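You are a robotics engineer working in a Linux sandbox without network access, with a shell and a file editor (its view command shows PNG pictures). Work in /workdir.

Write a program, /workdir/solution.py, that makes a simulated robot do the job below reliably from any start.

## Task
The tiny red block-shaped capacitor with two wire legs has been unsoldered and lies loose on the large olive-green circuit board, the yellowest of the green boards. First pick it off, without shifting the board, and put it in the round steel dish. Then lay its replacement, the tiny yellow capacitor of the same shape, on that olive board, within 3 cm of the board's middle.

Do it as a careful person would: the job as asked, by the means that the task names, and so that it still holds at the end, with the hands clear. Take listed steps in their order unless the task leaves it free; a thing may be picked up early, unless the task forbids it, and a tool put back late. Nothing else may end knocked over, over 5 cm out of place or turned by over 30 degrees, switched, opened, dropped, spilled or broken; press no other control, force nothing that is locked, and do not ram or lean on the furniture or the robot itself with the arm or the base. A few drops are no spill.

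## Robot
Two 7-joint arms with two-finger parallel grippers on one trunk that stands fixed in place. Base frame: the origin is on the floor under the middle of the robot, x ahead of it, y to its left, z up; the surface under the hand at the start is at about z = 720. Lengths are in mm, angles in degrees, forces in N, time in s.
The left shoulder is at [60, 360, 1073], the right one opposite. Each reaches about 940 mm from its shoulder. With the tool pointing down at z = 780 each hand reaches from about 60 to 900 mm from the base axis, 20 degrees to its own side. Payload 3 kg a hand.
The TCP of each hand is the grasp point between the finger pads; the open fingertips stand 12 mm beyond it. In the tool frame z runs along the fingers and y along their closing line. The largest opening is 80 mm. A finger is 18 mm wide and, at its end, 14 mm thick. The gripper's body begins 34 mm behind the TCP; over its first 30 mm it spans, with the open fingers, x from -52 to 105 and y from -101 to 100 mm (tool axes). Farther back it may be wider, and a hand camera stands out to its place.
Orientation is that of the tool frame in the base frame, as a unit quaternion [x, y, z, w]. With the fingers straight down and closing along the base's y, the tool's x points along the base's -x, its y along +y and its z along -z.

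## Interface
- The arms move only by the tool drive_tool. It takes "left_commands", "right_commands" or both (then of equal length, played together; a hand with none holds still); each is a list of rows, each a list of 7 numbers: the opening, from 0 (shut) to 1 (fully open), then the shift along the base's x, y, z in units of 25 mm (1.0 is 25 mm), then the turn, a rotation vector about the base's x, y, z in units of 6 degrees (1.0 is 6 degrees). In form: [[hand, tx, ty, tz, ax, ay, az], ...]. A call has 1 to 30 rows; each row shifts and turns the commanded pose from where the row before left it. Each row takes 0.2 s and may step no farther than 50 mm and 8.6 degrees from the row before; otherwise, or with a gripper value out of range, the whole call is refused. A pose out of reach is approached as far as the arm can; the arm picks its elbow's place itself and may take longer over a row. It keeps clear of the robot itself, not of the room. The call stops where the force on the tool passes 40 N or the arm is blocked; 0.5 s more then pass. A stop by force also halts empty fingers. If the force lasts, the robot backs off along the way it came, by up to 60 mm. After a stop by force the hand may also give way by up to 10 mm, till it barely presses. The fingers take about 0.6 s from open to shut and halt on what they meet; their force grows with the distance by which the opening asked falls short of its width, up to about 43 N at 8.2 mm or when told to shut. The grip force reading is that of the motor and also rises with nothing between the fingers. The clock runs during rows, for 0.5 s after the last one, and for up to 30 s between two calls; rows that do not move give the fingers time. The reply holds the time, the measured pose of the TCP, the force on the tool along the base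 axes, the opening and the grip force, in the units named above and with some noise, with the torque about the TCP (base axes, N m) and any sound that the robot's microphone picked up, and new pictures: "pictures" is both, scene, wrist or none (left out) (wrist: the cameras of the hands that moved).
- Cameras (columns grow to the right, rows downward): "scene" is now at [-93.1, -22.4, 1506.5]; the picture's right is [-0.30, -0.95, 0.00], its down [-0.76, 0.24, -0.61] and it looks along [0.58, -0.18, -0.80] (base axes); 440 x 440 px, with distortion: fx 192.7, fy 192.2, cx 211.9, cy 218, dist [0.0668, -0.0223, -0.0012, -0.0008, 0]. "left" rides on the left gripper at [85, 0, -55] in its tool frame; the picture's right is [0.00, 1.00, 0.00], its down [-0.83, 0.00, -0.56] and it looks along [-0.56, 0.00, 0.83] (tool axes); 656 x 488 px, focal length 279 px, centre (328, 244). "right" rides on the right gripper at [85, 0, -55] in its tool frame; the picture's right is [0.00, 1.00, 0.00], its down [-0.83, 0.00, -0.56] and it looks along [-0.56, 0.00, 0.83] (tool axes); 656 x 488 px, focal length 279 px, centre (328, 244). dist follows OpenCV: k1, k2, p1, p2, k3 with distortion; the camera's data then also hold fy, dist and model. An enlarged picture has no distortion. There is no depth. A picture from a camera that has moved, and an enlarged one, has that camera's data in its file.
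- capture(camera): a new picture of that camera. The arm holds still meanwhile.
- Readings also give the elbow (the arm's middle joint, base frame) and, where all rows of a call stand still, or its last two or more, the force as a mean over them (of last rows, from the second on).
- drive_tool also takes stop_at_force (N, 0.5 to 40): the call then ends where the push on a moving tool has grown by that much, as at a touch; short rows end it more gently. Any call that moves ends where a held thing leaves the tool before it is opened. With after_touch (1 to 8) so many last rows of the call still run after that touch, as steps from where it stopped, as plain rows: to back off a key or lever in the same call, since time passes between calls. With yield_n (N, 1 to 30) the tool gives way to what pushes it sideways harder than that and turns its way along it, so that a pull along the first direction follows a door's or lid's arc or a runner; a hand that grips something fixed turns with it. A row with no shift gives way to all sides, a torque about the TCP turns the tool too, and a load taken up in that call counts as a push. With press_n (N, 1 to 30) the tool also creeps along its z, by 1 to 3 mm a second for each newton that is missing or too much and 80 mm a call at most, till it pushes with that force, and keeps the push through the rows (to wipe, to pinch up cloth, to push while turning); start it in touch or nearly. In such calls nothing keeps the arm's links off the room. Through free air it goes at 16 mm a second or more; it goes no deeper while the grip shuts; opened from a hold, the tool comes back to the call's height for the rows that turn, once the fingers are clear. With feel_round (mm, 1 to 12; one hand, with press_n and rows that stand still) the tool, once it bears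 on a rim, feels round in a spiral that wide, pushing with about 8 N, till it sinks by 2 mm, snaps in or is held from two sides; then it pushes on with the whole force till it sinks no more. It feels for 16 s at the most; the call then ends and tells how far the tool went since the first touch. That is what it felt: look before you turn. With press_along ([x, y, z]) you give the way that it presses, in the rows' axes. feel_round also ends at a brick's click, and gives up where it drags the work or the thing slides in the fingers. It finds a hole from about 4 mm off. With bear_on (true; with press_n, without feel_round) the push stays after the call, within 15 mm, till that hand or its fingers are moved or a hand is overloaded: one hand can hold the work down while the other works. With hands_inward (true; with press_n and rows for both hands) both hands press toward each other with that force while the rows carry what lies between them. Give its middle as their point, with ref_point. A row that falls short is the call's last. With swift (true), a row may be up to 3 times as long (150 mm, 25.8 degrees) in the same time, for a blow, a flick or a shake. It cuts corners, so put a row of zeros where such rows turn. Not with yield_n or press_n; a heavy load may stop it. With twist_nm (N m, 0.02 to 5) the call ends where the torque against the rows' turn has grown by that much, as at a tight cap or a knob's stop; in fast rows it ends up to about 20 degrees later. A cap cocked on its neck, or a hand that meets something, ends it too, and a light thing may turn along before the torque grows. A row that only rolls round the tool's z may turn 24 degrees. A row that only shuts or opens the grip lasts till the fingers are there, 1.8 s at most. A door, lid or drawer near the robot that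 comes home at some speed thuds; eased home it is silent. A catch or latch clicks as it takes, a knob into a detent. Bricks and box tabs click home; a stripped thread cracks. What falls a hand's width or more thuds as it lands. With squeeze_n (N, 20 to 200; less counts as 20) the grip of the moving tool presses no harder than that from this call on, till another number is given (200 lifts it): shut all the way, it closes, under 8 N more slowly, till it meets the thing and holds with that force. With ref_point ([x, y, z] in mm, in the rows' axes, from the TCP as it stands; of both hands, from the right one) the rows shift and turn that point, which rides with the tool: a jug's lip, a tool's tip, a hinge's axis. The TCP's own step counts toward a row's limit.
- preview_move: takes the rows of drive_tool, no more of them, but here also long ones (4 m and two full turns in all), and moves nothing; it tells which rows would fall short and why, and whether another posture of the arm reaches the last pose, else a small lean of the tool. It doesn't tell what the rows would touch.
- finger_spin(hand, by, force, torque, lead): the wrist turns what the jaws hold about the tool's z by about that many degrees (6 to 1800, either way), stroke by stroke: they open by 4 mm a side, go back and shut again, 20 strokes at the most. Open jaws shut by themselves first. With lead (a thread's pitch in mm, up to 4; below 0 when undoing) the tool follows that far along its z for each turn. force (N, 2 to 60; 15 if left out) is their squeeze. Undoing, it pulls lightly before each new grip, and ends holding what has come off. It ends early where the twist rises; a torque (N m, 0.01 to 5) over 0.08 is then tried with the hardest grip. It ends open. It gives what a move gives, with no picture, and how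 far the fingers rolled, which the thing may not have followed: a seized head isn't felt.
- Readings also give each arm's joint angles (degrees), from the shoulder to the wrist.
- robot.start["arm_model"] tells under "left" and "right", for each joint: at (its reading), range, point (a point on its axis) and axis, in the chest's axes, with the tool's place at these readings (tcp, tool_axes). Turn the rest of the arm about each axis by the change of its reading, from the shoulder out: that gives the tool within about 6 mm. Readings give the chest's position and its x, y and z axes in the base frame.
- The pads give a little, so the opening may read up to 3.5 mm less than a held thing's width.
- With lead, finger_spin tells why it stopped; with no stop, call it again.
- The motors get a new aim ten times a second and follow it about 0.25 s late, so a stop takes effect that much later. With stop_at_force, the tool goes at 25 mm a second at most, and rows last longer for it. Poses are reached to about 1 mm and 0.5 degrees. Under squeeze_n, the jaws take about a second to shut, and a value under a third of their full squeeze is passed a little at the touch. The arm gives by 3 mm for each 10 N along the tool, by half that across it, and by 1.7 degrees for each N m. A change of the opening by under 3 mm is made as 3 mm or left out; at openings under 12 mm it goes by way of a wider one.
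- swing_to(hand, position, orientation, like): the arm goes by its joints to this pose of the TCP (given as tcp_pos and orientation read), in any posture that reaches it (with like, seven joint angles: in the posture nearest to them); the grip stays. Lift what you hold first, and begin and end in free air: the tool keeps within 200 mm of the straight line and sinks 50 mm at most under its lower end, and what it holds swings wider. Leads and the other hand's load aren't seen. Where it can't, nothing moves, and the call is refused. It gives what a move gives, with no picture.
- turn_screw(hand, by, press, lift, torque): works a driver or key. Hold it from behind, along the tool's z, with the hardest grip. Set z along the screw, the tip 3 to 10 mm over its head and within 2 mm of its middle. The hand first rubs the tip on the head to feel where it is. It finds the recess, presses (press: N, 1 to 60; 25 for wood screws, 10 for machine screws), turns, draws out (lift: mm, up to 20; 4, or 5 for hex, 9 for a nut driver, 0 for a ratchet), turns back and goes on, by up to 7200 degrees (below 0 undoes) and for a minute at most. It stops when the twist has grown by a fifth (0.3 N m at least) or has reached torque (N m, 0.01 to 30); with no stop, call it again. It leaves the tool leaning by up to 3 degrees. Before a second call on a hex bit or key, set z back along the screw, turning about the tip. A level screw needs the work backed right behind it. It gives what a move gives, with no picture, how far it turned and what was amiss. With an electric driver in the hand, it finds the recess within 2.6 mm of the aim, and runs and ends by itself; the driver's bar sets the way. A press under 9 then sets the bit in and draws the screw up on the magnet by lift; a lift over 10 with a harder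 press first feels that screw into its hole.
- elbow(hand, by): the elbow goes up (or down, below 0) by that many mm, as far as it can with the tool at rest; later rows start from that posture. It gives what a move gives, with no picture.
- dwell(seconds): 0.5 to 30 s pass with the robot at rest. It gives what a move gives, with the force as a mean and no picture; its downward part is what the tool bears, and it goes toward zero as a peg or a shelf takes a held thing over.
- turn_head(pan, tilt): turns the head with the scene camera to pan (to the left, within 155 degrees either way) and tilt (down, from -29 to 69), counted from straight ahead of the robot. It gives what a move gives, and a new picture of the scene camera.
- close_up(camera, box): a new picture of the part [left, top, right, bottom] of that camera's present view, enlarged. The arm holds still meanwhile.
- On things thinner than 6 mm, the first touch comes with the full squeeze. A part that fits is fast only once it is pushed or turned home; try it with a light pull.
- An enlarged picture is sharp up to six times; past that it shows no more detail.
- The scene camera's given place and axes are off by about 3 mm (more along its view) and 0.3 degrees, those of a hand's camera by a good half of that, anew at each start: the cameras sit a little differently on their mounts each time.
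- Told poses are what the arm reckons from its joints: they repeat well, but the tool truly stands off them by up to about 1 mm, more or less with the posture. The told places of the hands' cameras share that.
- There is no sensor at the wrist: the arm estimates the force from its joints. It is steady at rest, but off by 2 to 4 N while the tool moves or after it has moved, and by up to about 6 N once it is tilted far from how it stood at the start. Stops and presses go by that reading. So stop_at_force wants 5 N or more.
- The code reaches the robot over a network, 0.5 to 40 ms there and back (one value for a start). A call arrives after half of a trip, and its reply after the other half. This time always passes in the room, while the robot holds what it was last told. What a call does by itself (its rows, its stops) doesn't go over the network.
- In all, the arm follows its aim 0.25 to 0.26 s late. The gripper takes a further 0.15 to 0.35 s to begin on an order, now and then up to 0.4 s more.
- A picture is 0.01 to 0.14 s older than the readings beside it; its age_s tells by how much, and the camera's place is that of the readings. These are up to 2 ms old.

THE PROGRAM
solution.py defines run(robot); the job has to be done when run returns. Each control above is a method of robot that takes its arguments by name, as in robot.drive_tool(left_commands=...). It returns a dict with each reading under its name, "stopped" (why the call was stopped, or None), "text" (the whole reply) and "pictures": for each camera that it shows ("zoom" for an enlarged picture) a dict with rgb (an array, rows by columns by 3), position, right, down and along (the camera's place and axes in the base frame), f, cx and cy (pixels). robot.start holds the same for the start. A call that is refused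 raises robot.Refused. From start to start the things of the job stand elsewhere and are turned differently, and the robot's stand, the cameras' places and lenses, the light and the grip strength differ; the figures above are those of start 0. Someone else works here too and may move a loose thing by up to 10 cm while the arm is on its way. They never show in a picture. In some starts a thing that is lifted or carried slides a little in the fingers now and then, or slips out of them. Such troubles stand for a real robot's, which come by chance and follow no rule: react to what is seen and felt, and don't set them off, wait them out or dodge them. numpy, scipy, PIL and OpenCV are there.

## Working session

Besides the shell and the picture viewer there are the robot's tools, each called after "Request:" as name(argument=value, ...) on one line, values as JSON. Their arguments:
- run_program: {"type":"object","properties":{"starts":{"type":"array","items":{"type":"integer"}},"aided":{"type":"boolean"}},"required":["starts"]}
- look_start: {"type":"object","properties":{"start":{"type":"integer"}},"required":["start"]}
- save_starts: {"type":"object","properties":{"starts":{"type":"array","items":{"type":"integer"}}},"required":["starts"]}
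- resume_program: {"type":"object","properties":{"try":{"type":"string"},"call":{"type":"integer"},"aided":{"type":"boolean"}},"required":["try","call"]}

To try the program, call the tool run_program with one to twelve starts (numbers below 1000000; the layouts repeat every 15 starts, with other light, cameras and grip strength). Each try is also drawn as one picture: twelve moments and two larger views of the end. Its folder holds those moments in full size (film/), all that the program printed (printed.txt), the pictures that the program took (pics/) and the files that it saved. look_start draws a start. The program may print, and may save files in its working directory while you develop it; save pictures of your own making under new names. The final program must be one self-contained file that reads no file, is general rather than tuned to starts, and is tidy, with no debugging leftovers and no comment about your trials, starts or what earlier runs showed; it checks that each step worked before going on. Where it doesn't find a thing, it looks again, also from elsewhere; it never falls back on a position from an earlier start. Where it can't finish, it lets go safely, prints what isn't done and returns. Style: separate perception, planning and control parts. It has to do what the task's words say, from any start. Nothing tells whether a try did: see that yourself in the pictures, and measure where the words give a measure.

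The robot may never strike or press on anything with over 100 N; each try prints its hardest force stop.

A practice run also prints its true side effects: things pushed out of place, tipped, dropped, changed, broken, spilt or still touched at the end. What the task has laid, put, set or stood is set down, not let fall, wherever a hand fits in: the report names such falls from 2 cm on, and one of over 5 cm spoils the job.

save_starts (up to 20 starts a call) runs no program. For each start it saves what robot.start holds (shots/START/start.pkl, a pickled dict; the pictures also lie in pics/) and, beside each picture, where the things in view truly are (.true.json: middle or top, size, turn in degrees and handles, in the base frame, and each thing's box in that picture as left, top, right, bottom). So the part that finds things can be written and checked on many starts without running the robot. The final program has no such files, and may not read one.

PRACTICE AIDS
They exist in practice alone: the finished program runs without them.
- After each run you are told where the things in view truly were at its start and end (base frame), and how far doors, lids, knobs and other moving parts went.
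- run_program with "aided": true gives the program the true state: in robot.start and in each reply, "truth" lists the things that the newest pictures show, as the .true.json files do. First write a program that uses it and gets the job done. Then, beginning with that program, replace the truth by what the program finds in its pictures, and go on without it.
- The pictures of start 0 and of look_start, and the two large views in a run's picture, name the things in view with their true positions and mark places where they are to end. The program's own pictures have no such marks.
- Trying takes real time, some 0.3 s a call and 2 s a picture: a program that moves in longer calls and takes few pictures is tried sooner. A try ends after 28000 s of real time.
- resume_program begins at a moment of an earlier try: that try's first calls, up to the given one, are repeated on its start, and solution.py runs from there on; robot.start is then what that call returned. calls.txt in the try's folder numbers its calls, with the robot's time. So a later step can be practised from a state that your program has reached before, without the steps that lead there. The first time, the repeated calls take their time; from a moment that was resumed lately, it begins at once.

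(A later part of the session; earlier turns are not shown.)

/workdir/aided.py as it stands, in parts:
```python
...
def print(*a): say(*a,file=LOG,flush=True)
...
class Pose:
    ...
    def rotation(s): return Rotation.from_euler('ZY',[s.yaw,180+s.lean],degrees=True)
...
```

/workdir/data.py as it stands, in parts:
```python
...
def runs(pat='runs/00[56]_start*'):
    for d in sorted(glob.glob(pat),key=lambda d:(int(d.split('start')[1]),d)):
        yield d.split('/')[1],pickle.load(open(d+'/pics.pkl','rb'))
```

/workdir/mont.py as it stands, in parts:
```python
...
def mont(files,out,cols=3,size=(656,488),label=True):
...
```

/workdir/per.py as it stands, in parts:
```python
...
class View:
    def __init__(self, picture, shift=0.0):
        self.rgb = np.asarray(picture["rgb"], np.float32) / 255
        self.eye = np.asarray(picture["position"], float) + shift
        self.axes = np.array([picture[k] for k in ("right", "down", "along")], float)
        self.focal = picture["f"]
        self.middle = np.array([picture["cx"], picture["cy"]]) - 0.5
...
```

```bash
cd /workdir && mkdir -p src && cat > src/a_perception.py <<'E'
"""Swap a capacitor: the red one goes from the olive board into the steel dish, then the
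yellow one onto the middle of that board.

Lengths are in mm and angles in degrees, in the base frame unless the tool's is named.
"""
import itertools
from dataclasses import dataclass, replace

import cv2
import numpy as np
from scipy import ndimage, optimize
from scipy.spatial.transform import Rotation

UP = np.array([0.0, 0.0, 1.0])

# The workplace and the things of the job.
TABLE = 720.0
BENCH = np.array([575.0, -70.0, TABLE])      # middle of the area that the hands work in
BENCH_REACH = 470
PART_SIZE = (20.0, 14.0, 8.0)                # a capacitor's body
PART_ROUNDING = 3.0
HUES = {"red": (-11, 21), "yellow": (35, 63)}
FRINGE_HUES = {"red": (-25, 50), "yellow": (35, 68)}     # in shade and in reflected light
DISH_RADIUS = 73.0
DISH_RIM = TABLE + 42.0
DISH_FLOOR = TABLE + 14.0


# ---------------------------------------------------------------------------- perception

class View:
    """A picture without distortion, with the place and the axes of its camera."""

    def __init__(self, picture, shift=0.0):
        self.rgb = np.asarray(picture["rgb"], np.float32) / 255
        self.size = np.array(self.rgb.shape[1::-1])
        self.eye = np.asarray(picture["position"], float) + shift
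        self.axes = np.array([picture[name] for name in ("right", "down", "along")], float)
        self.focal = picture["f"]
        self.middle = np.array([picture["cx"], picture["cy"]]) - 0.5

    def project(self, points):
        local = (np.asarray(points) - self.eye) @ self.axes.T
        return self.middle + self.focal * local[..., :2] / np.maximum(local[..., 2:], 1.0)

    def scale(self, point):
        """Pixels for each mm at that point."""
        return self.focal / max((point - self.eye) @ self.axes[2], 50.0)


class Chart:
    """Views redrawn from straight above on the level of `centre`, 1 mm a cell.

    Columns run along x and rows along y.
    """

    def __init__(self, views, centre, reach):
        steps = np.arange(-reach, reach + 1.0)
        self.points = centre + np.dstack(np.meshgrid(steps, steps, 0.0))
        self.eye = views[0].eye
        total = weights = 0.0
        for view in views:
            pixels = view.project(self.points)
            weight = np.minimum(pixels, view.size - 1 - pixels).min(2).clip(0, 20)[..., None]
            total = total + weight * sample(blur(view.rgb, 0.3 * view.scale(centre)), pixels)
            weights = weights + weight
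        self.rgb = np.float32(total / np.maximum(weights, 1e-6))
        self.seen = weights[..., 0] > 8

    def point(self, cell):
        return self.points[0, 0] + [*cell, 0.0]

    def read(self, layer, points):
        """The values of a layer of this chart at those points."""
        cells = np.asarray(points)[..., 1::-1] - self.points[0, 0, 1::-1]
        return ndimage.map_coordinates(layer, np.moveaxis(cells, -1, 0), order=1, mode="nearest")


def blur(image, sigma):
    return cv2.GaussianBlur(np.float32(image), (0, 0), sigma)


def sample(image, pixels):
    return cv2.remap(image, np.float32(pixels), None, cv2.INTER_LINEAR)


def slopes(image):
    return cv2.Sobel(image, -1, 1, 0, scale=1 / 8), cv2.Sobel(image, -1, 0, 1, scale=1 / 8)


def morph(mask, operation, size):
    disc = cv2.getStructuringElement(cv2.MORPH_ELLIPSE, (size, size))
    return cv2.morphologyEx(np.uint8(mask), operation, disc) > 0


def hulls(mask):
    contours, _ = cv2.findContours(np.uint8(mask), cv2.RETR_EXTERNAL, cv2.CHAIN_APPROX_SIMPLE)
    return [cv2.convexHull(contour)[:, 0] for contour in contours]


def hsv(rgb, sigma):
    return cv2.split(cv2.cvtColor(blur(rgb, sigma), cv2.COLOR_RGB2HSV))


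def within(hue, band):
    return (hue - band[0]) % 360 < band[1] - band[0]


def apart(a, b):
    """The level distance between points."""
    return np.linalg.norm(np.subtract(a, b)[..., :2], axis=-1)


FINGER_EDGES = np.array([
    [[9.0, 49.3, -4.5], [9.0, 49.3, 7.0]],
    [[9.0, 54.3, -4.5], [9.0, 54.3, 7.0]],
    [[7.6, 42.0, 11.0], [7.6, 53.0, 11.0]],
    [[8.0, 48.1, -5.5], [-8.0, 48.1, -5.5]],
    [[-9.0, 41.0, -5.3], [-9.0, 47.0, -5.3]],
])


def camera_shift(view, tcp, rotation):
    """How far a hand's camera sits off its told place, in the tool's axes.

    It is the shift that lays the edges of the fully open fingers on those in the picture.
    """
    ends = np.vstack([FINGER_EDGES, FINGER_EDGES[:, ::-1] * [1, -1, 1]])
    ends = tcp + ends @ rotation.as_matrix().T
    points = np.linspace(ends[:, 0], ends[:, 1], 12)
    run = np.diff(view.project(ends), axis=1)[:, 0]
    run /= np.linalg.norm(run, axis=1, keepdims=True)
    on_pad = np.arange(len(ends)) % len(FINGER_EDGES) == 0
    best = np.zeros(3)
    for span, softness in ((7.0, 0.45), (0.9, 0.2)):
        dx, dy = slopes(blur(np.sqrt(view.rgb.mean(2)), softness * view.scale(tcp)))
        shifts = best + list(itertools.product(np.linspace(-span, span, 23), repeat=3))
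        pixels = view.project(points.reshape(1, -1, 3) - rotation.apply(shifts)[:, None])
        dx, dy = (sample(d, pixels).reshape(len(shifts), -1, len(ends)) for d in (dx, dy))
        step = dy * run[:, 0] - dx * run[:, 1]
        step = np.where(on_pad, 4 * step.clip(0), np.abs(step))     # pads are darker than metal
        best = shifts[np.sqrt(step).sum((1, 2)).argmax()]
    return best
E
cat > t7.py <<'E'
import sys; sys.path.insert(0,'src')
from a_perception import *; from data import *; from mont import mont
import time
offs=pickle.load(open('my/offs.pkl','rb'))
D={}; ims=[]
for n,P in runs():
    for p in P:
        h,t=p['tag']; o=[e for a,b,c,e in offs if a==n and c==h]
        if t not in('fingers','start','laidfar','laidfar2') or not o: continue
        v=View(p); st=p['st']; tcp=np.array(st[h+'_tcp_pos']); R=Rotation.from_quat(st[h+'_orientation'])
        t0=time.time(); e=camera_shift(v,tcp,R); D.setdefault(t,[]).append(e-np.mean(o,0))
print(time.time()-t0)
for t,d in D.items():
    d=np.array(d); print(t,len(d),np.median(d,0),d.std(0),np.abs(d).max(0))
print(np.array(D['fingers']).T)
E
python3 t7.py
```

```text
0.3780684471130371
start 20 [ 0.3   0.01 -0.4 ] [0.59 0.34 0.66] [1.03 0.82 1.5 ]
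fingers 20 [ 0.28 -0.08 -0.43] [0.59 0.34 0.65] [1.05 0.91 1.27]
laidfar 30 [ 0.26 -0.28 -0.55] [2.02 2.48 2.65] [8.16 8.82 7.84]
laidfar2 24 [ 0.46 -0.15 -0.5 ] [0.59 0.34 0.56] [1.3  0.91 1.24]
[[ 0.03  0.32 -0.85  0.02 -0.58  0.23 -0.09  0.12  1.05  0.99 -0.84  0.65  0.82  0.58 -0.79  0.5   0.96  0.72  0.36  0.04]
 [ 0.45 -0.49  0.22 -0.08 -0.21 -0.15  0.09 -0.38 -0.01  0.08 -0.56  0.14  0.28 -0.54 -0.02 -0.65 -0.91  0.12 -0.09 -0.1 ]
 [-0.02  0.52  0.53 -0.94 -0.77 -1.17 -0.41 -0.41 -1.27 -0.44  1.11  0.18 -1.08  0.01  0.73 -0.26 -0.76 -0.45 -0.5  -0.95]]
```

```bash
cd /workdir && cat > t8.py <<'E'
import sys; sys.path.insert(0,'src')
from a_perception import *; from data import *; from mont import mont
ims=[]
for n,P in runs('runs/006*'):
    b=np.array(P[-1]['T']['olive power supply board']['centre']); b[2]=755.5
    for tag in ('firsttile','laidfar'):
        V=[View(p) for p in P if p['tag'][1]==tag]
        if tag=='laidfar': V=V[-1:]
        c=Chart(V,b,170)
        m=np.float32(cv2.medianBlur(np.uint8(c.rgb*255),7))/255
        h,s,v=hsv(m,.5); g=within(h,(70,175))&(s>.2)&(v>.15)
        print(n,tag,np.histogram(h[g],np.arange(70,176,5))[0]//100)
        im=cv2.applyColorMap(np.uint8(((h-70)*2.5).clip(0,255)),cv2.COLORMAP_JET)*g[...,None]; ims.append(im)
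mont(ims,'my/a.png',8,(220,220))
E
python3 t8.py
```

```text
006_start3 firsttile [  3   4   8  19 109 160   8   5   6   9  15  32  72  43  44  17   7   3   0   0   0]
006_start3 laidfar [  1   1   2   3  11  93 135  42   3   3   4  10  32  78  15  22   7   5   2   1   0]
006_start4 firsttile [  3   4   7  14  48 155  80   6   8   9  14  33  70  52  43  19   8   4   1   0   0]
006_start4 laidfar [  2   2   4   9  36 148 113   5   5   7  14  46  48  29  34  24   6   4   1   0   0]
006_start5 firsttile [  5  10  22  91 175   7   7   9  12  16  25  50  48  30  24   7   2   1   0   0   0]
006_start5 laidfar [  1   2   4  13  60 201  19   4   5   8  22  62  30  13  16   9   2   1   0   0   0]
006_start6 firsttile [  3   5   9  18  86 186  10   5   7   9  14  29  72  39  45  17   7   3   0   0   0]
006_start6 laidfar [  2   2   5  13  63 193  24   3   4   7  18  31  28  21  24  15   7   6   1   0   0]
006_start8 firsttile [  1   2   3   5  10  37 118 121   7   4   5   7  15  64  72  39  47  13   7   2   1]
006_start8 laidfar [  1   2   2   5  24 102 133  23   3   3   4   6  12  47  17  40  21   7   6   2   0]
006_start9 firsttile [  2   3   4   6  16  88 118  66   4   4   5  13  28  85  37  52  16   9   3   1   1]
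006_start9 laidfar [  1   1   1   2   4  17 103  87  74   6   3   3   6  19  81  22  32  10   8   4   1]
006_start10 firsttile [  2   3   5  11  33 127 123   4   4   5   8  16  39  84  31  49  10   8   3   0   0]
006_start10 laidfar [  1   1   2   3   9  54  99 116  19   3   3   5  14  73  52  48  24   9   5   2   1]
006_start11 firsttile [  2   3   4   7  16 106 146  31   5   5   7  16  34  91  37  54  13   8   4   1   0]
006_start11 laidfar [ 1  2  1  3 13 95 81 88  4  3  3  5 18 82 28 43 22  8  6  1  0]
006_start12 firsttile [  2   3   5   9  23 121 144   8   4   5   8  19  53  78  36  42  11   7   3   1   0]
006_start12 laidfar [  2   2   5  12  57 195  35   4   6  10  26  43  27  18  27  10   4   4   0   0   0]
006_start13 firsttile [  2   3   5  10  26 124 134   6   4   4   7  14  39  77  30  49  13   9   4   1   0]
006_start13 laidfar [  1   2   3   8  31 120 131   4   2   2   3  16  47  41  12  15   7   3   4   1   0]
006_start14 firsttile [  3   5  12  32 129 130   6   7   8  13  17  36  69  37  40  15   6   4   2   0   0]
006_start14 laidfar [  2   3  10  42 146  88   6   6   7  11  31  31  22  23  33   7   5   3   1   0   0]
006_start15 firsttile [  3   4   5  12  35 131 120   5   5   8  11  22  57  55  38  31  10   5   1   1   0]
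006_start15 laidfar [  1   1   2   6  18 121 149   5   3   4   5  19  67  26  25  35   8   5   3   0   0]
```

View /workdir/my/a.png

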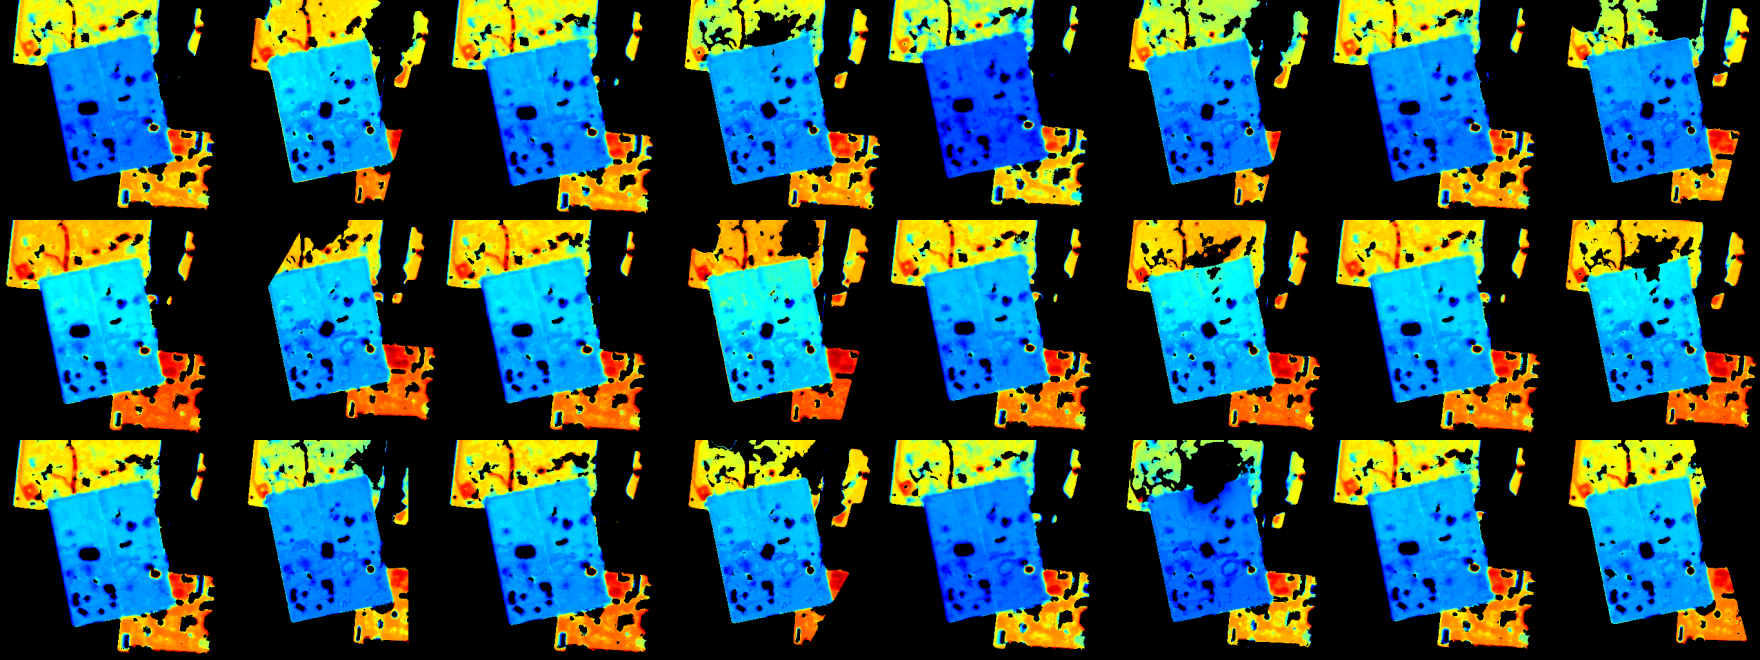

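```bash
cd /workdir && sed -i 's/^DISH_RADIUS = 73.0/BOARD_SIZE = (158.0, 198.0)\nDISH_RADIUS = 73.0/' src/a_perception.py && cat >> src/a_perception.py <<'E'


def find_board(chart):
    """The middle of the board of the yellowest green, or None unless all of it shows."""
    hue, saturation, value = hsv(cv2.medianBlur(np.uint8(255 * chart.rgb), 7) / 255, 0.5)
    green = within(hue, (65, 175)) & (saturation > 0.2) & (value > 0.12)
    quarter = int(np.prod(BOARD_SIZE) / 4)
    if green.sum() <= quarter:
        return None
    olive = green & (hue < np.partition(hue[green], quarter)[quarter] + 18)
    for hull in hulls(morph(morph(olive, cv2.MORPH_OPEN, 9), cv2.MORPH_CLOSE, 15)):
        cell, size, _ = cv2.minAreaRect(hull)
        if np.allclose(sorted(size), BOARD_SIZE, rtol=0.1):
            return chart.point(cell)
    return None


def surface_point(views, near):
    """The point over or under `near` on the level where two views show the same print."""
    def match(z):
        greys = [Chart([view], np.array([*near[:2], z]), 40).rgb.mean(2) for view in views]
        a, b = (np.tanh(5 * np.log((g + 0.02) / (blur(g, 3) + 0.02))).ravel() for g in greys)
        return a @ b / (np.linalg.norm(a) * np.linalg.norm(b) + 1e-6)

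    z = max(TABLE + np.arange(0, 80, 2.0), key=match)
    z = max(z + np.arange(-2, 2.1, 0.25), key=match)
    return np.array([*near[:2], z]) if match(z) > 0.35 else None


def find_dish(chart):
    """The middle of a circle of edges as wide as the dish's rim, or None."""
    dx, dy = slopes(blur(np.sqrt(chart.rgb.mean(2)), 0.8))
    edges = (dx + 1j * dy) ** 2 / (dx ** 2 + dy ** 2 + 0.02 ** 2) * chart.seen
    steps = np.arange(-DISH_RADIUS - 6, DISH_RADIUS + 7)
    spokes = steps + 1j * steps[:, None]
    ring = np.exp(-0.5 * ((np.abs(spokes) - DISH_RADIUS) / 2) ** 2)
    ring = ring / ring.sum() * np.exp(2j * np.angle(spokes))
    score = sum(cv2.filter2D(np.float32(part(edges)), -1, np.float32(part(ring)),
                             borderType=cv2.BORDER_CONSTANT) for part in (np.real, np.imag))
    _, best, _, cell = cv2.minMaxLoc(score)
    find_dish.score = score #DEV
    return chart.point(cell) if best > 0.2 else None


def coloured(rgb, colour):
    hue, saturation, value = hsv(rgb, 1.0)
    return within(hue, HUES[colour]) & (saturation > 0.5) & (value > 0.15)


def find_spots(chart, colour):
    """The spots of a capacitor's colour and about its size, the most vivid first."""
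    mask = morph(morph(coloured(chart.rgb, colour), cv2.MORPH_CLOSE, 3), cv2.MORPH_OPEN, 3)
    vivid = blur(np.ptp(chart.rgb, axis=2) * mask, 5)
    spots = []
    for hull in hulls(mask):
        cell, size, _ = cv2.minAreaRect(hull)
        if min(size) > 7 and max(size) < 42 and 110 < cv2.contourArea(hull) < 750:
            spots.append(chart.point(cell))
    find_spots.vivid = vivid #DEV
    return sorted(spots, key=lambda spot: -chart.read(vivid, [spot])[0])
E
cat > t9.py <<'E'
import sys; sys.path.insert(0,'src')
from a_perception import *; from data import *; from mont import mont
np.set_printoptions(precision=1)
def second(c):
    s=find_dish.score.copy(); _,b,_,cell=cv2.minMaxLoc(s); cv2.circle(s,cell,6,0,-1); a=s.max(); cv2.circle(s,cell,60,0,-1); return '%.2f/%.2f/%.2f'%(b,a,s.max())
for n,P in runs('runs/00[56]*'):
    sh={}
    for p in P[:2]:
        h=p['tag'][0]; sh[h]=camera_shift(View(p),np.array(p['st'][h+'_tcp_pos']),Rotation.from_quat(p['st'][h+'_orientation']))
    def V(p):
        h=p['tag'][0]; return View(p,Rotation.from_quat(p['st'][h+'_orientation']).apply(sh[h]) if h in sh else 0)
    G=lambda t:[p for p in P if p['tag'][1]==t]
    T=G('firsttile')[-1]['T']; C=lambda k:np.array(T[k]['centre']); b=C('olive power supply board'); d=C('steel parts dish')
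    tiles=[V(p) for p in G('firsttile')]
    c=Chart(tiles,BENCH+35*UP,BENCH_REACH); fb=find_board(c); 
    reds=[(int(apart(s,C('red film capacitor'))),round(float(c.read(find_spots.vivid,[s])[0]),2)) for s in find_spots(c,'red')]
    c=Chart(tiles,BENCH+4*UP,BENCH_REACH)
    ys=[(int(apart(s,C('new yellow film capacitor'))),round(float(c.read(find_spots.vivid,[s])[0]),2)) for s in find_spots(c,'yellow')]
    c=Chart(tiles,BENCH+42*UP,BENCH_REACH); fd=find_dish(c)
    print(n,'board',(fb-b)[:2],'dish',(fd-d)[:2],second(c),'R',reds,'Y',ys)
    if G('destlow'):
        c=Chart([V(G('destlow')[0])],fd,180); f=find_dish(c); s=second(c)
        vs=[V(G('laidfar')[-1]),V(G('laidfar2')[-1])]; sp=surface_point(vs,fb)
        print('      low dish',None if f is None else (f-d)[:2],s,'board z',sp[2],[(find_board(Chart(v,sp,200))-b)[:2] for v in (vs,vs[:1],vs[1:])])
E
python3 t9.py
```

```text
005_start1 board [-12.1  -8.8] dish [-11.  -6.] 0.57/0.44/0.31 R [(128, 0.46), (13, 0.44), (207, 0.4), (433, 0.08)] Y [(14, 0.54), (594, 0.18), (691, 0.15), (602, 0.11), (620, 0.06)]
005_start2 board [ 6.4 -0.9] dish [4. 1.] 0.66/0.47/0.29 R [(11, 0.44), (206, 0.44), (128, 0.42), (140, 0.33), (427, 0.11)] Y [(9, 0.59), (681, 0.18)]Traceback (most recent call last):
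  File "/workdir/t9.py", line 20, in <module>
    print(n,'board',(fb-b)[:2],'dish',(fd-d)[:2],second(c),'R',reds,'Y',ys)
                     ~~^~
TypeError: unsupported operand type(s) for -: 'NoneType' and 'float'
```

```bash
cd /workdir && cat > t10.py <<'E'
import sys; sys.path.insert(0,'src')
from a_perception import *; from data import *; from mont import mont
ims=[]
for n,P in runs('runs/005_start[16]'):
    c=Chart([View(p) for p in P if p['tag'][1]=='firsttile'],BENCH+35*UP,BENCH_REACH)
    hue, saturation, value = hsv(cv2.medianBlur(np.uint8(255 * c.rgb), 7) / 255, 0.5)
    green = within(hue, (65, 175)) & (saturation > 0.2) & (value > 0.12); q=7800
    olive = green & (hue < np.partition(hue[green], q)[q] + 18); print(np.partition(hue[green], q)[q])
    m=morph(morph(olive, cv2.MORPH_OPEN, 9), cv2.MORPH_CLOSE, 15); print([cv2.minAreaRect(h) for h in hulls(m)])
    ims+=[np.uint8(c.rgb*255)[...,::-1],np.uint8(np.dstack([green,olive,m])*255)]
mont(ims,'my/a.png',2,(600,600))
E
python3 t10.py
```

```text
98.49312
[((685.941650390625, 522.150390625), (201.09812927246094, 163.53379821777344), 78.3952407836914)]
93.421135
[((750.0177001953125, 518.0183715820312), (224.6710968017578, 167.0920867919922), 78.14324951171875)]
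```

View /workdir/my/a.png

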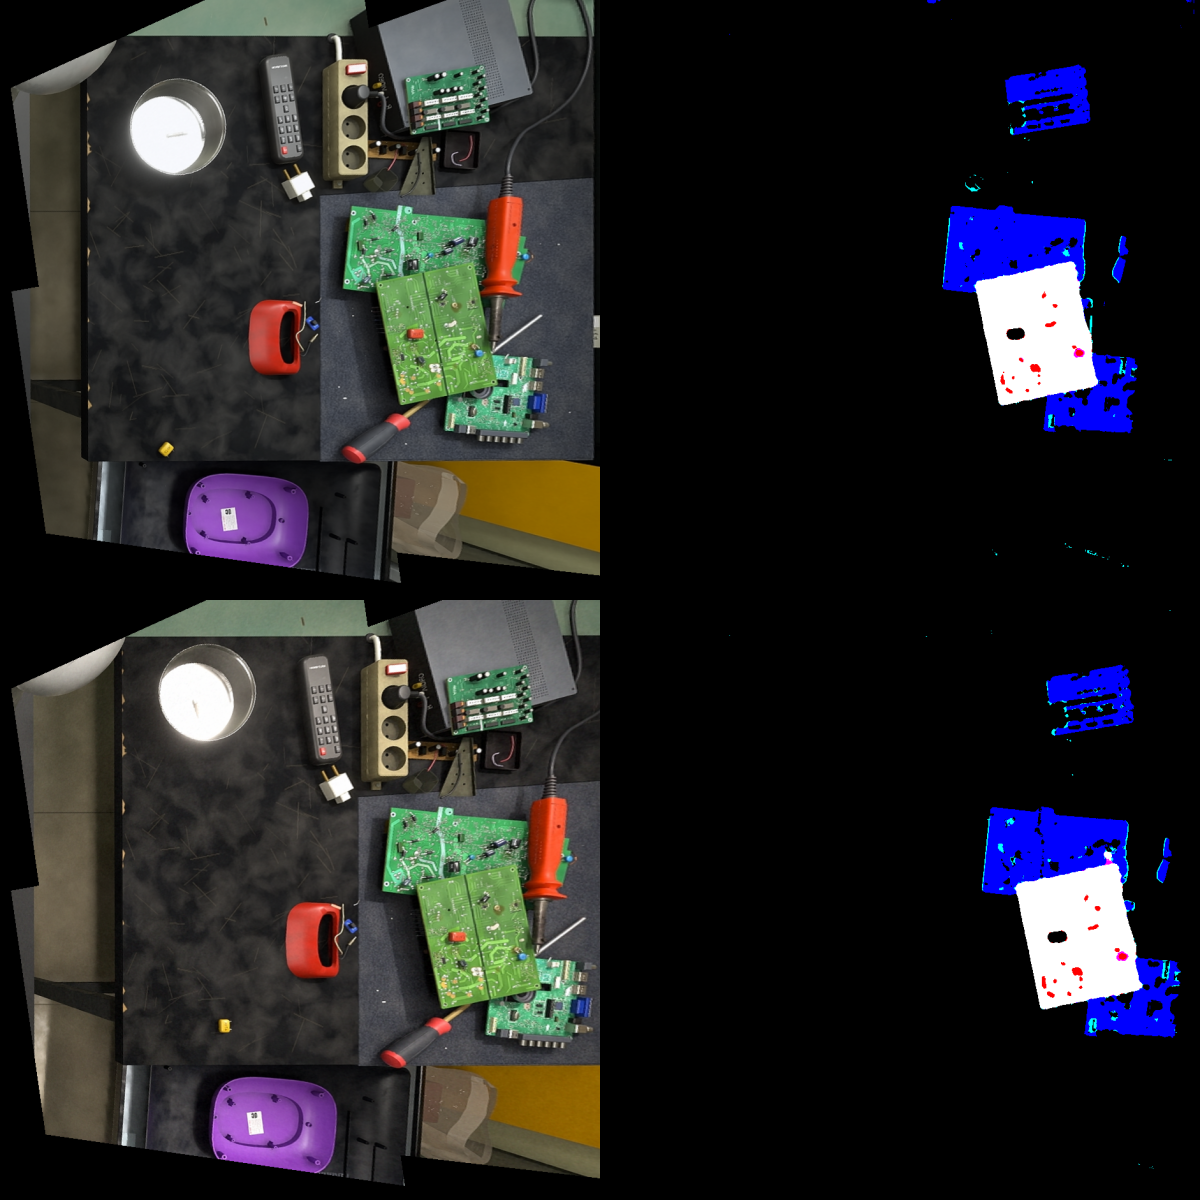

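```bash
cd /workdir && python3 - <<'E'
s=open('src/a_perception.py').read()
a=s.index('def find_board'); b=s.index('def surface_point')
s=s[:a]+'''def find_board(chart, share=0.6):
    """The middle of the board of the yellowest green, or None unless that share of it shows."""
    hue, saturation, value = hsv(cv2.medianBlur(np.uint8(255 * chart.rgb), 7) / 255, 0.5)
    green = within(hue, (65, 175)) & (saturation > 0.2) & (value > 0.12)
    area = np.prod(BOARD_SIZE)
    if green.sum() <= area // 4:
        return None
    yellowest = np.partition(hue[green], area // 4)[area // 4]
    olive = morph(green & (hue < min(yellowest + 18, 130)), cv2.MORPH_CLOSE, 9)
    glare = (saturation <= 0.2) & (value > 0.5)
    votes = np.float32(np.select([~chart.seen, olive, glare], [0, 1, 0], -1))
    fits = []
    for angle in np.arange(0, 180, 2.0):
        turn = cv2.getRotationMatrix2D((len(votes) / 2,) * 2, angle, 1.0)
        cover = cv2.boxFilter(cv2.warpAffine(votes, turn, votes.shape), -1, BOARD_SIZE,
                              borderType=cv2.BORDER_CONSTANT)
        _, best, _, cell = cv2.minMaxLoc(cover)
        fits.append((best, *cv2.invertAffineTransform(turn) @ [*cell, 1]))
    best, *cell = max(fits)
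    find_board.best = best #DEV
    return chart.point(cell) if best > share else None


'''+s[b:]
s=s.replace('BOARD_SIZE = (158.0, 198.0)','BOARD_SIZE = (159, 199)')
s=s.replace('''        self.size = np.array(self.rgb.shape[1::-1])
''','''        self.size = np.array(self.rgb.shape[1::-1])
        self.clear = self.size - 1.0        # the last column and row that the robot doesn't hide
''').replace('view.size - 1 - pixels','view.clear - pixels')
open('src/a_perception.py','w').write(s)
s=open('t9.py').read()
s=s.replace("return View(p,Rotation.from_quat(p['st'][h+'_orientation']).apply(sh[h]) if h in sh else 0)","""0
        if h not in sh: return View(p)
        R=Rotation.from_quat(p['st'][h+'_orientation']); v=View(p,R.apply(sh[h])); v.clear[1]=v.project(p['st'][h+'_tcp_pos']+R.apply([9,0,12]))[1]; return v""")
s=s.replace("fb=find_board(c); ","fb=find_board(c); bb=round(find_board.best,2)").replace("(fb-b)[:2],","(fb-b)[:2],bb,")
s+="        f=find_board(Chart([V(G('destlow')[-1])],sp,200),.1); print('      low board',(f-b)[:2],round(find_board.best,2))\n"
open('t9.py','w').write(s)
E
python3 t9.py
```

```text
005_start1 board [-13.5  -8.4] 0.94 dish [-11.  -6.] 0.57/0.44/0.31 R [(128, 0.46), (13, 0.44), (207, 0.4), (433, 0.08)] Y [(14, 0.54), (594, 0.18), (691, 0.15), (602, 0.11), (620, 0.06)]
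005_start2 board [ 3.9 -0.3] 0.95 dish [4. 1.] 0.66/0.47/0.29 R [(11, 0.44), (206, 0.44), (128, 0.42), (140, 0.33), (427, 0.11)] Y [(9, 0.59), (681, 0.18)]
006_start3 board [-0.9 -1.8] 0.95 dish [-2.  0.] 0.62/0.43/0.31 R [(8, 0.46), (130, 0.45), (207, 0.44), (138, 0.43), (427, 0.07)] Y [(5, 0.56), (742, 0.15)]
      low dish [-2.  0.] 0.32/0.25/0.06 board z 756.25 [array([-0.1,  2.2]), array([-0.1,  2.2]), array([-0.1,  2.2])]
      low board [0.6 1. ] 0.5
006_start4 board [-3.3  4.3] 0.95 dish [-5.  4.] 0.58/0.51/0.26 R [(139, 0.54), (4, 0.48), (212, 0.45), (421, 0.08)] Y [(9, 0.59), (597, 0.16)]
      low dish [-2.  2.] 0.32/0.28/0.06 board z 754.75 [array([-0.3, -0.3]), array([-0.3, -0.3]), array([-0.3, -0.3])]
      low board [-0.3 -0.3] 0.48
006_start5 board [-8.2 -7.4] 0.95 dish [-9. -6.] 0.56/0.42/0.30 R [(10, 0.5), (206, 0.48), (126, 0.47), (134, 0.44), (434, 0.1)] Y [(5, 0.6), (550, 0.18)]
      low dish [-2. -1.] 0.34/0.23/0.05 board z 756.0 [array([-0.3,  1.2]), array([-0.3,  1.2]), array([-0.3,  1.2])]
      low board [0.2 0.3] 0.5
005_start6 board [ 0.9 -3.6] 0.95 dish [-2. -2.] 0.54/0.47/0.32 R [(131, 0.51), (11, 0.49), (207, 0.46), (430, 0.08)] Y [(2, 0.55), (639, 0.15), (455, 0.09)]
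006_start6 board [ 0.9 -3.6] 0.95 dish [-2. -2.] 0.53/0.47/0.32 R [(131, 0.52), (11, 0.49), (207, 0.46), (430, 0.08)] Y [(2, 0.55), (639, 0.16)]
      low dish [-2.  0.] 0.31/0.20/0.06 board z 755.25 [array([-0.5, -0.2]), array([-0.5, -0.2]), array([-0.5, -0.2])]
      low board [ 0.4 -0.4] 0.46Traceback (most recent call last):
  File "/workdir/t9.py", line 22, in <module>
    print(n,'board',(fb-b)[:2],bb,'dish',(fd-d)[:2],second(c),'R',reds,'Y',ys)
                     ~~^~
TypeError: unsupported operand type(s) for -: 'NoneType' and 'float'
```

```bash
cd /workdir && sed -i 's/005_start\[16\]/005_start7/' t10.py && python3 t10.py
```

```text
71.57217
[((76.55000305175781, 630.3500366210938), (9.486830711364746, 8.538147926330566), 18.43494987487793), ((592.7999877929688, 382.4000244140625), (11.384199142456055, 12.649109840393066), 71.56504821777344), ((580.9500122070312, 324.8500061035156), (14.862703323364258, 17.076295852661133), 71.56504821777344), ((94.0, 250.0), (78.0, 240.0), 0.0)]
```

View /workdir/my/a.png

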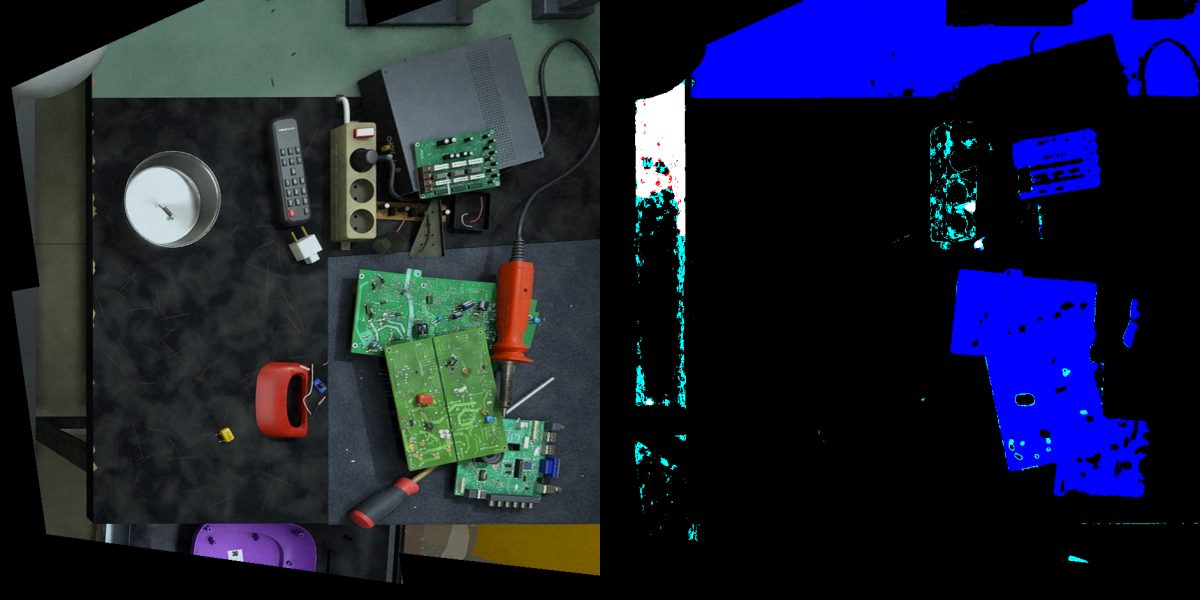

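```bash
cd /workdir && python3 - <<'E'
s=open('src/a_perception.py').read()
a=s.index('    green = within(hue, (65, 175))'); b=s.index('    glare = ')
s=s[:a]+'''    greens = hue[within(hue, (75, 175)) & (saturation > 0.35) & (value > 0.15)]
    enough = np.prod(BOARD_SIZE) // 5
    if len(greens) <= enough:
        return None
    yellowest = np.partition(greens, enough)[enough]
    olive = within(hue, (yellowest - 20, min(yellowest + 20, 132))) & (saturation > 0.2)
    olive = morph(olive & (value > 0.08), cv2.MORPH_CLOSE, 9)
'''+s[b:]
a=s.index('def find_dish'); b=s.index('def coloured')
s=s[:a]+'''def find_dish(chart):
    """The middle of an unbroken circle of edges as wide as the dish's rim, or None."""
    dx, dy = slopes(blur(np.sqrt(chart.rgb.mean(2)), 0.8))
    edges = blur(dx ** 2 - dy ** 2, 1.5) + 2j * blur(dx * dy, 1.5)
    edges /= blur(dx ** 2 + dy ** 2, 1.5) + 0.008 ** 2
    angles = np.radians(np.arange(0, 360, 6))
    found = seen = 0.0
    for angle in angles:
        tangent = morph((edges * np.exp(-2j * angle)).real > 0.6, cv2.MORPH_DILATE, 3)
        inward = -DISH_RADIUS * np.array([np.sin(angle), np.cos(angle)])
        found = found + ndimage.shift(tangent & chart.seen, inward, order=0)
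        seen = seen + ndimage.shift(chart.seen, inward, order=0)
    score = blur(found / np.maximum(seen, 0.6 * len(angles)), 1.5)
    find_dish.score = score #DEV
    _, best, _, cell = cv2.minMaxLoc(score)
    return chart.point(cell) if best > 0.6 else None


'''+s[b:]
open('src/a_perception.py','w').write(s)
E
sed -i 's/ for v in (vs,vs\[:1\],vs\[1:\])/ for v in (vs,)/' t9.py; time python3 t9.py
```

```text
005_start1 board [-13.5  -8.4] 0.94 dish [-9. -7.] 1.00/0.95/0.75 R [(128, 0.46), (13, 0.44), (207, 0.4), (433, 0.08)] Y [(14, 0.54), (594, 0.18), (691, 0.15), (602, 0.11), (620, 0.06)]
005_start2 board [ 3.9 -0.3] 0.94 dish [5. 0.] 1.00/0.98/0.80 R [(11, 0.44), (206, 0.44), (128, 0.42), (140, 0.33), (427, 0.11)] Y [(9, 0.59), (681, 0.18)]
006_start3 board [ 0.1 -2. ] 0.95 dish [-1. -2.] 1.00/0.95/0.77 R [(8, 0.46), (130, 0.45), (207, 0.44), (138, 0.43), (427, 0.07)] Y [(5, 0.56), (742, 0.15)]
      low dish [-3. -2.] 0.93/0.90/0.23 board z 756.25 [array([-0.1,  2.2])]
      low board [0.6 1. ] 0.49
006_start4 board [-2.3  4.1] 0.94 dish [-3.  4.] 1.00/0.93/0.76 R [(139, 0.54), (4, 0.48), (212, 0.45), (421, 0.08)] Y [(9, 0.59), (597, 0.16)]
      low dish [-3.  3.] 0.94/0.91/0.26 board z 754.75 [array([-1.3, -0.1])]
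      low board [-0.1  0.6] 0.48
006_start5 board [-8.2 -7.4] 0.94 dish [-7. -7.] 0.99/0.94/0.74 R [(10, 0.5), (206, 0.48), (126, 0.47), (134, 0.44), (434, 0.1)] Y [(5, 0.6), (550, 0.18)]
      low dish [-3.  0.] 0.94/0.89/0.23 board z 756.0 [array([-0.3,  1.2])]
      low board [0.2 0.3] 0.5
005_start6 board [ 1.9 -3.8] 0.94 dish [-2. -5.] 0.98/0.89/0.74 R [(131, 0.51), (11, 0.49), (207, 0.46), (430, 0.08)] Y [(2, 0.55), (639, 0.15), (455, 0.09)]
006_start6 board [ 1.9 -3.8] 0.94 dish [-1. -5.] 0.98/0.90/0.74 R [(131, 0.52), (11, 0.49), (207, 0.46), (430, 0.08)] Y [(2, 0.55), (639, 0.16)]
      low dish [-5. -1.] 0.82/0.79/0.25 board z 755.25 [array([-0.5, -0.2])]
      low board [ 0.4 -0.5] 0.45
005_start7 board [ 1.1 -6.2] 0.95 dish [ 2. -5.] 1.00/0.98/0.48 R [(11, 0.36), (123, 0.33), (133, 0.32), (201, 0.32)] Y [(9, 0.44), (457, 0.05), (476, 0.05)]
006_start8 board [-13.4   2.2] 0.94 dish [-9.  3.] 1.00/0.98/0.79 R [(6, 0.44), (214, 0.43), (134, 0.4), (143, 0.36)] Y [(7, 0.53), (673, 0.15), (581, 0.14), (584, 0.13), (601, 0.08), (621, 0.06)]
      low dish [-2.  4.] 0.91/0.85/0.24 board z 755.0 [array([-0.5,  0.6])]
      low board [ 0.2 -0.5] 0.47
006_start9 board [-9.4  0.6] 0.94 dish [-7.  4.] 1.00/0.97/0.76 R [(4, 0.45), (213, 0.45), (135, 0.44)] Y [(8, 0.43), (525, 0.16), (447, 0.12), (475, 0.08), (468, 0.07)]
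      low dish [-6. -1.] 0.80/0.77/0.29 board z 753.75 [array([0.7, 0.6])]
      low board [0.7 0.6] 0.46
006_start10 board [-5.2 -2.6] 0.94 dish [-3. -3.] 1.00/0.97/0.77 R [(208, 0.49), (6, 0.48), (134, 0.39), (427, 0.11)] Y [(7, 0.52), (588, 0.18)]
      low dish [-2.  5.] 0.71/0.68/0.19 board z 754.0 [array([1.3, 0.4])]
      low board [-0.3  1.6] 0.47
006_start11 board [ 4.2 -1.5] 0.95 dish [ 3. -2.] 1.00/0.98/0.78 R [(207, 0.46), (12, 0.46), (129, 0.41), (140, 0.36), (428, 0.08)] Y [(7, 0.51), (622, 0.19), (594, 0.09), (610, 0.09)]
      low dish [0. 4.] 0.88/0.84/0.25 board z 755.25 [array([-0.8, -0.5])]
      low board [-0.7 -0.3] 0.45
006_start12 board [1.6 5.6] 0.93 dish [0. 4.] 0.99/0.96/0.50 R [(8, 0.46)] Y [(3, 0.58), (581, 0.14), (500, 0.06)]
      low dish [-2.  2.] 0.91/0.86/0.26 board z 755.5 [array([ 0.3, -0.2])]
      low board [ 1.1 -1.3] 0.49
006_start13 board [-4.7  2.1] 0.92 dish [-5.  2.] 0.99/0.97/0.79 R [(2, 0.47)] Y [(6, 0.53), (716, 0.16)]
      low dish [1. 4.] 0.89/0.84/0.21 board z 755.0 [array([-1.1,  0.4])]
      low board [-0.1  0.2] 0.47
006_start14 board [-7.5 -0.9] 0.95 dish [-4. -3.] 0.99/0.98/0.81 R [(210, 0.37), (128, 0.37), (4, 0.32), (261, 0.2)] Y [(9, 0.33), (611, 0.2), (406, 0.14), (423, 0.13)]
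      low dish [ 1. -3.] 0.92/0.88/0.30 board z 755.0 [array([-0.3, -0.3])]
      low board [-0.1  0.6] 0.47
006_start15 board [ 1.3 -3.2] 0.94 dish [ 1. -5.] 0.99/0.94/0.85 R [(130, 0.57), (204, 0.5), (10, 0.49), (429, 0.09)] Y [(3, 0.54), (640, 0.17), (450, 0.1)]
      low dish [1. 3.] 0.72/0.69/0.26 board z 756.0 [array([-1.3, -0.5])]
      low board [-0.3 -0.7] 0.49
real	1m40.298s
user	1m37.273s
sys	0m5.808s
```

```bash
cd /workdir && cat > off.py <<'E'
import sys; sys.path.insert(0,'src')
from a_perception import *; from data import *; from mont import mont
import os
np.set_printoptions(precision=1)
SH=pickle.load(open('my/sh.pkl','rb')) if os.path.exists('my/sh.pkl') else {}
def each(pat='runs/00[56]*'):
    for n,P in runs(pat):
        if n not in SH:
            SH[n]={p['tag'][0]:camera_shift(View(p),np.array(p['st'][p['tag'][0]+'_tcp_pos']),Rotation.from_quat(p['st'][p['tag'][0]+'_orientation'])) for p in P[:2]}; pickle.dump(SH,open('my/sh.pkl','wb'))
        sh=SH[n]
        def V(p):
            h=p['tag'][0]
            if h not in sh: v=View(p)
            else:
                R=Rotation.from_quat(p['st'][h+'_orientation']); v=View(p,R.apply(sh[h])); v.clear[1]=min(v.clear[1],v.project(p['st'][h+'_tcp_pos']+R.apply([9,0,12]))[1])
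            v.p=p; v.C=lambda k:np.array(next(t['centre'] for m,t in p['T'].items() if k in m)); return v
        yield n,lambda t:[V(p) for p in P if p['tag'][1]==t]
E
cat > t11.py <<'E'
from off import *
ims=[]
for n,G in each('runs/006*'):
    v=G('destlow')[0]; d=v.C('dish'); d[2]=762
    c=Chart([v],d,90); im=cv2.resize(np.uint8(np.sqrt(c.rgb)*255)[...,::-1],None,fx=2,fy=2)
    for a in np.radians(np.arange(0,360,10)): cv2.circle(im,(int(181+146*np.cos(a)),int(181+146*np.sin(a))),1,(0,0,255),-1)
    ims.append(im)
mont(ims,'my/a.png',4,(362,362))
E
python3 t11.py
```

```text
(no output)
```

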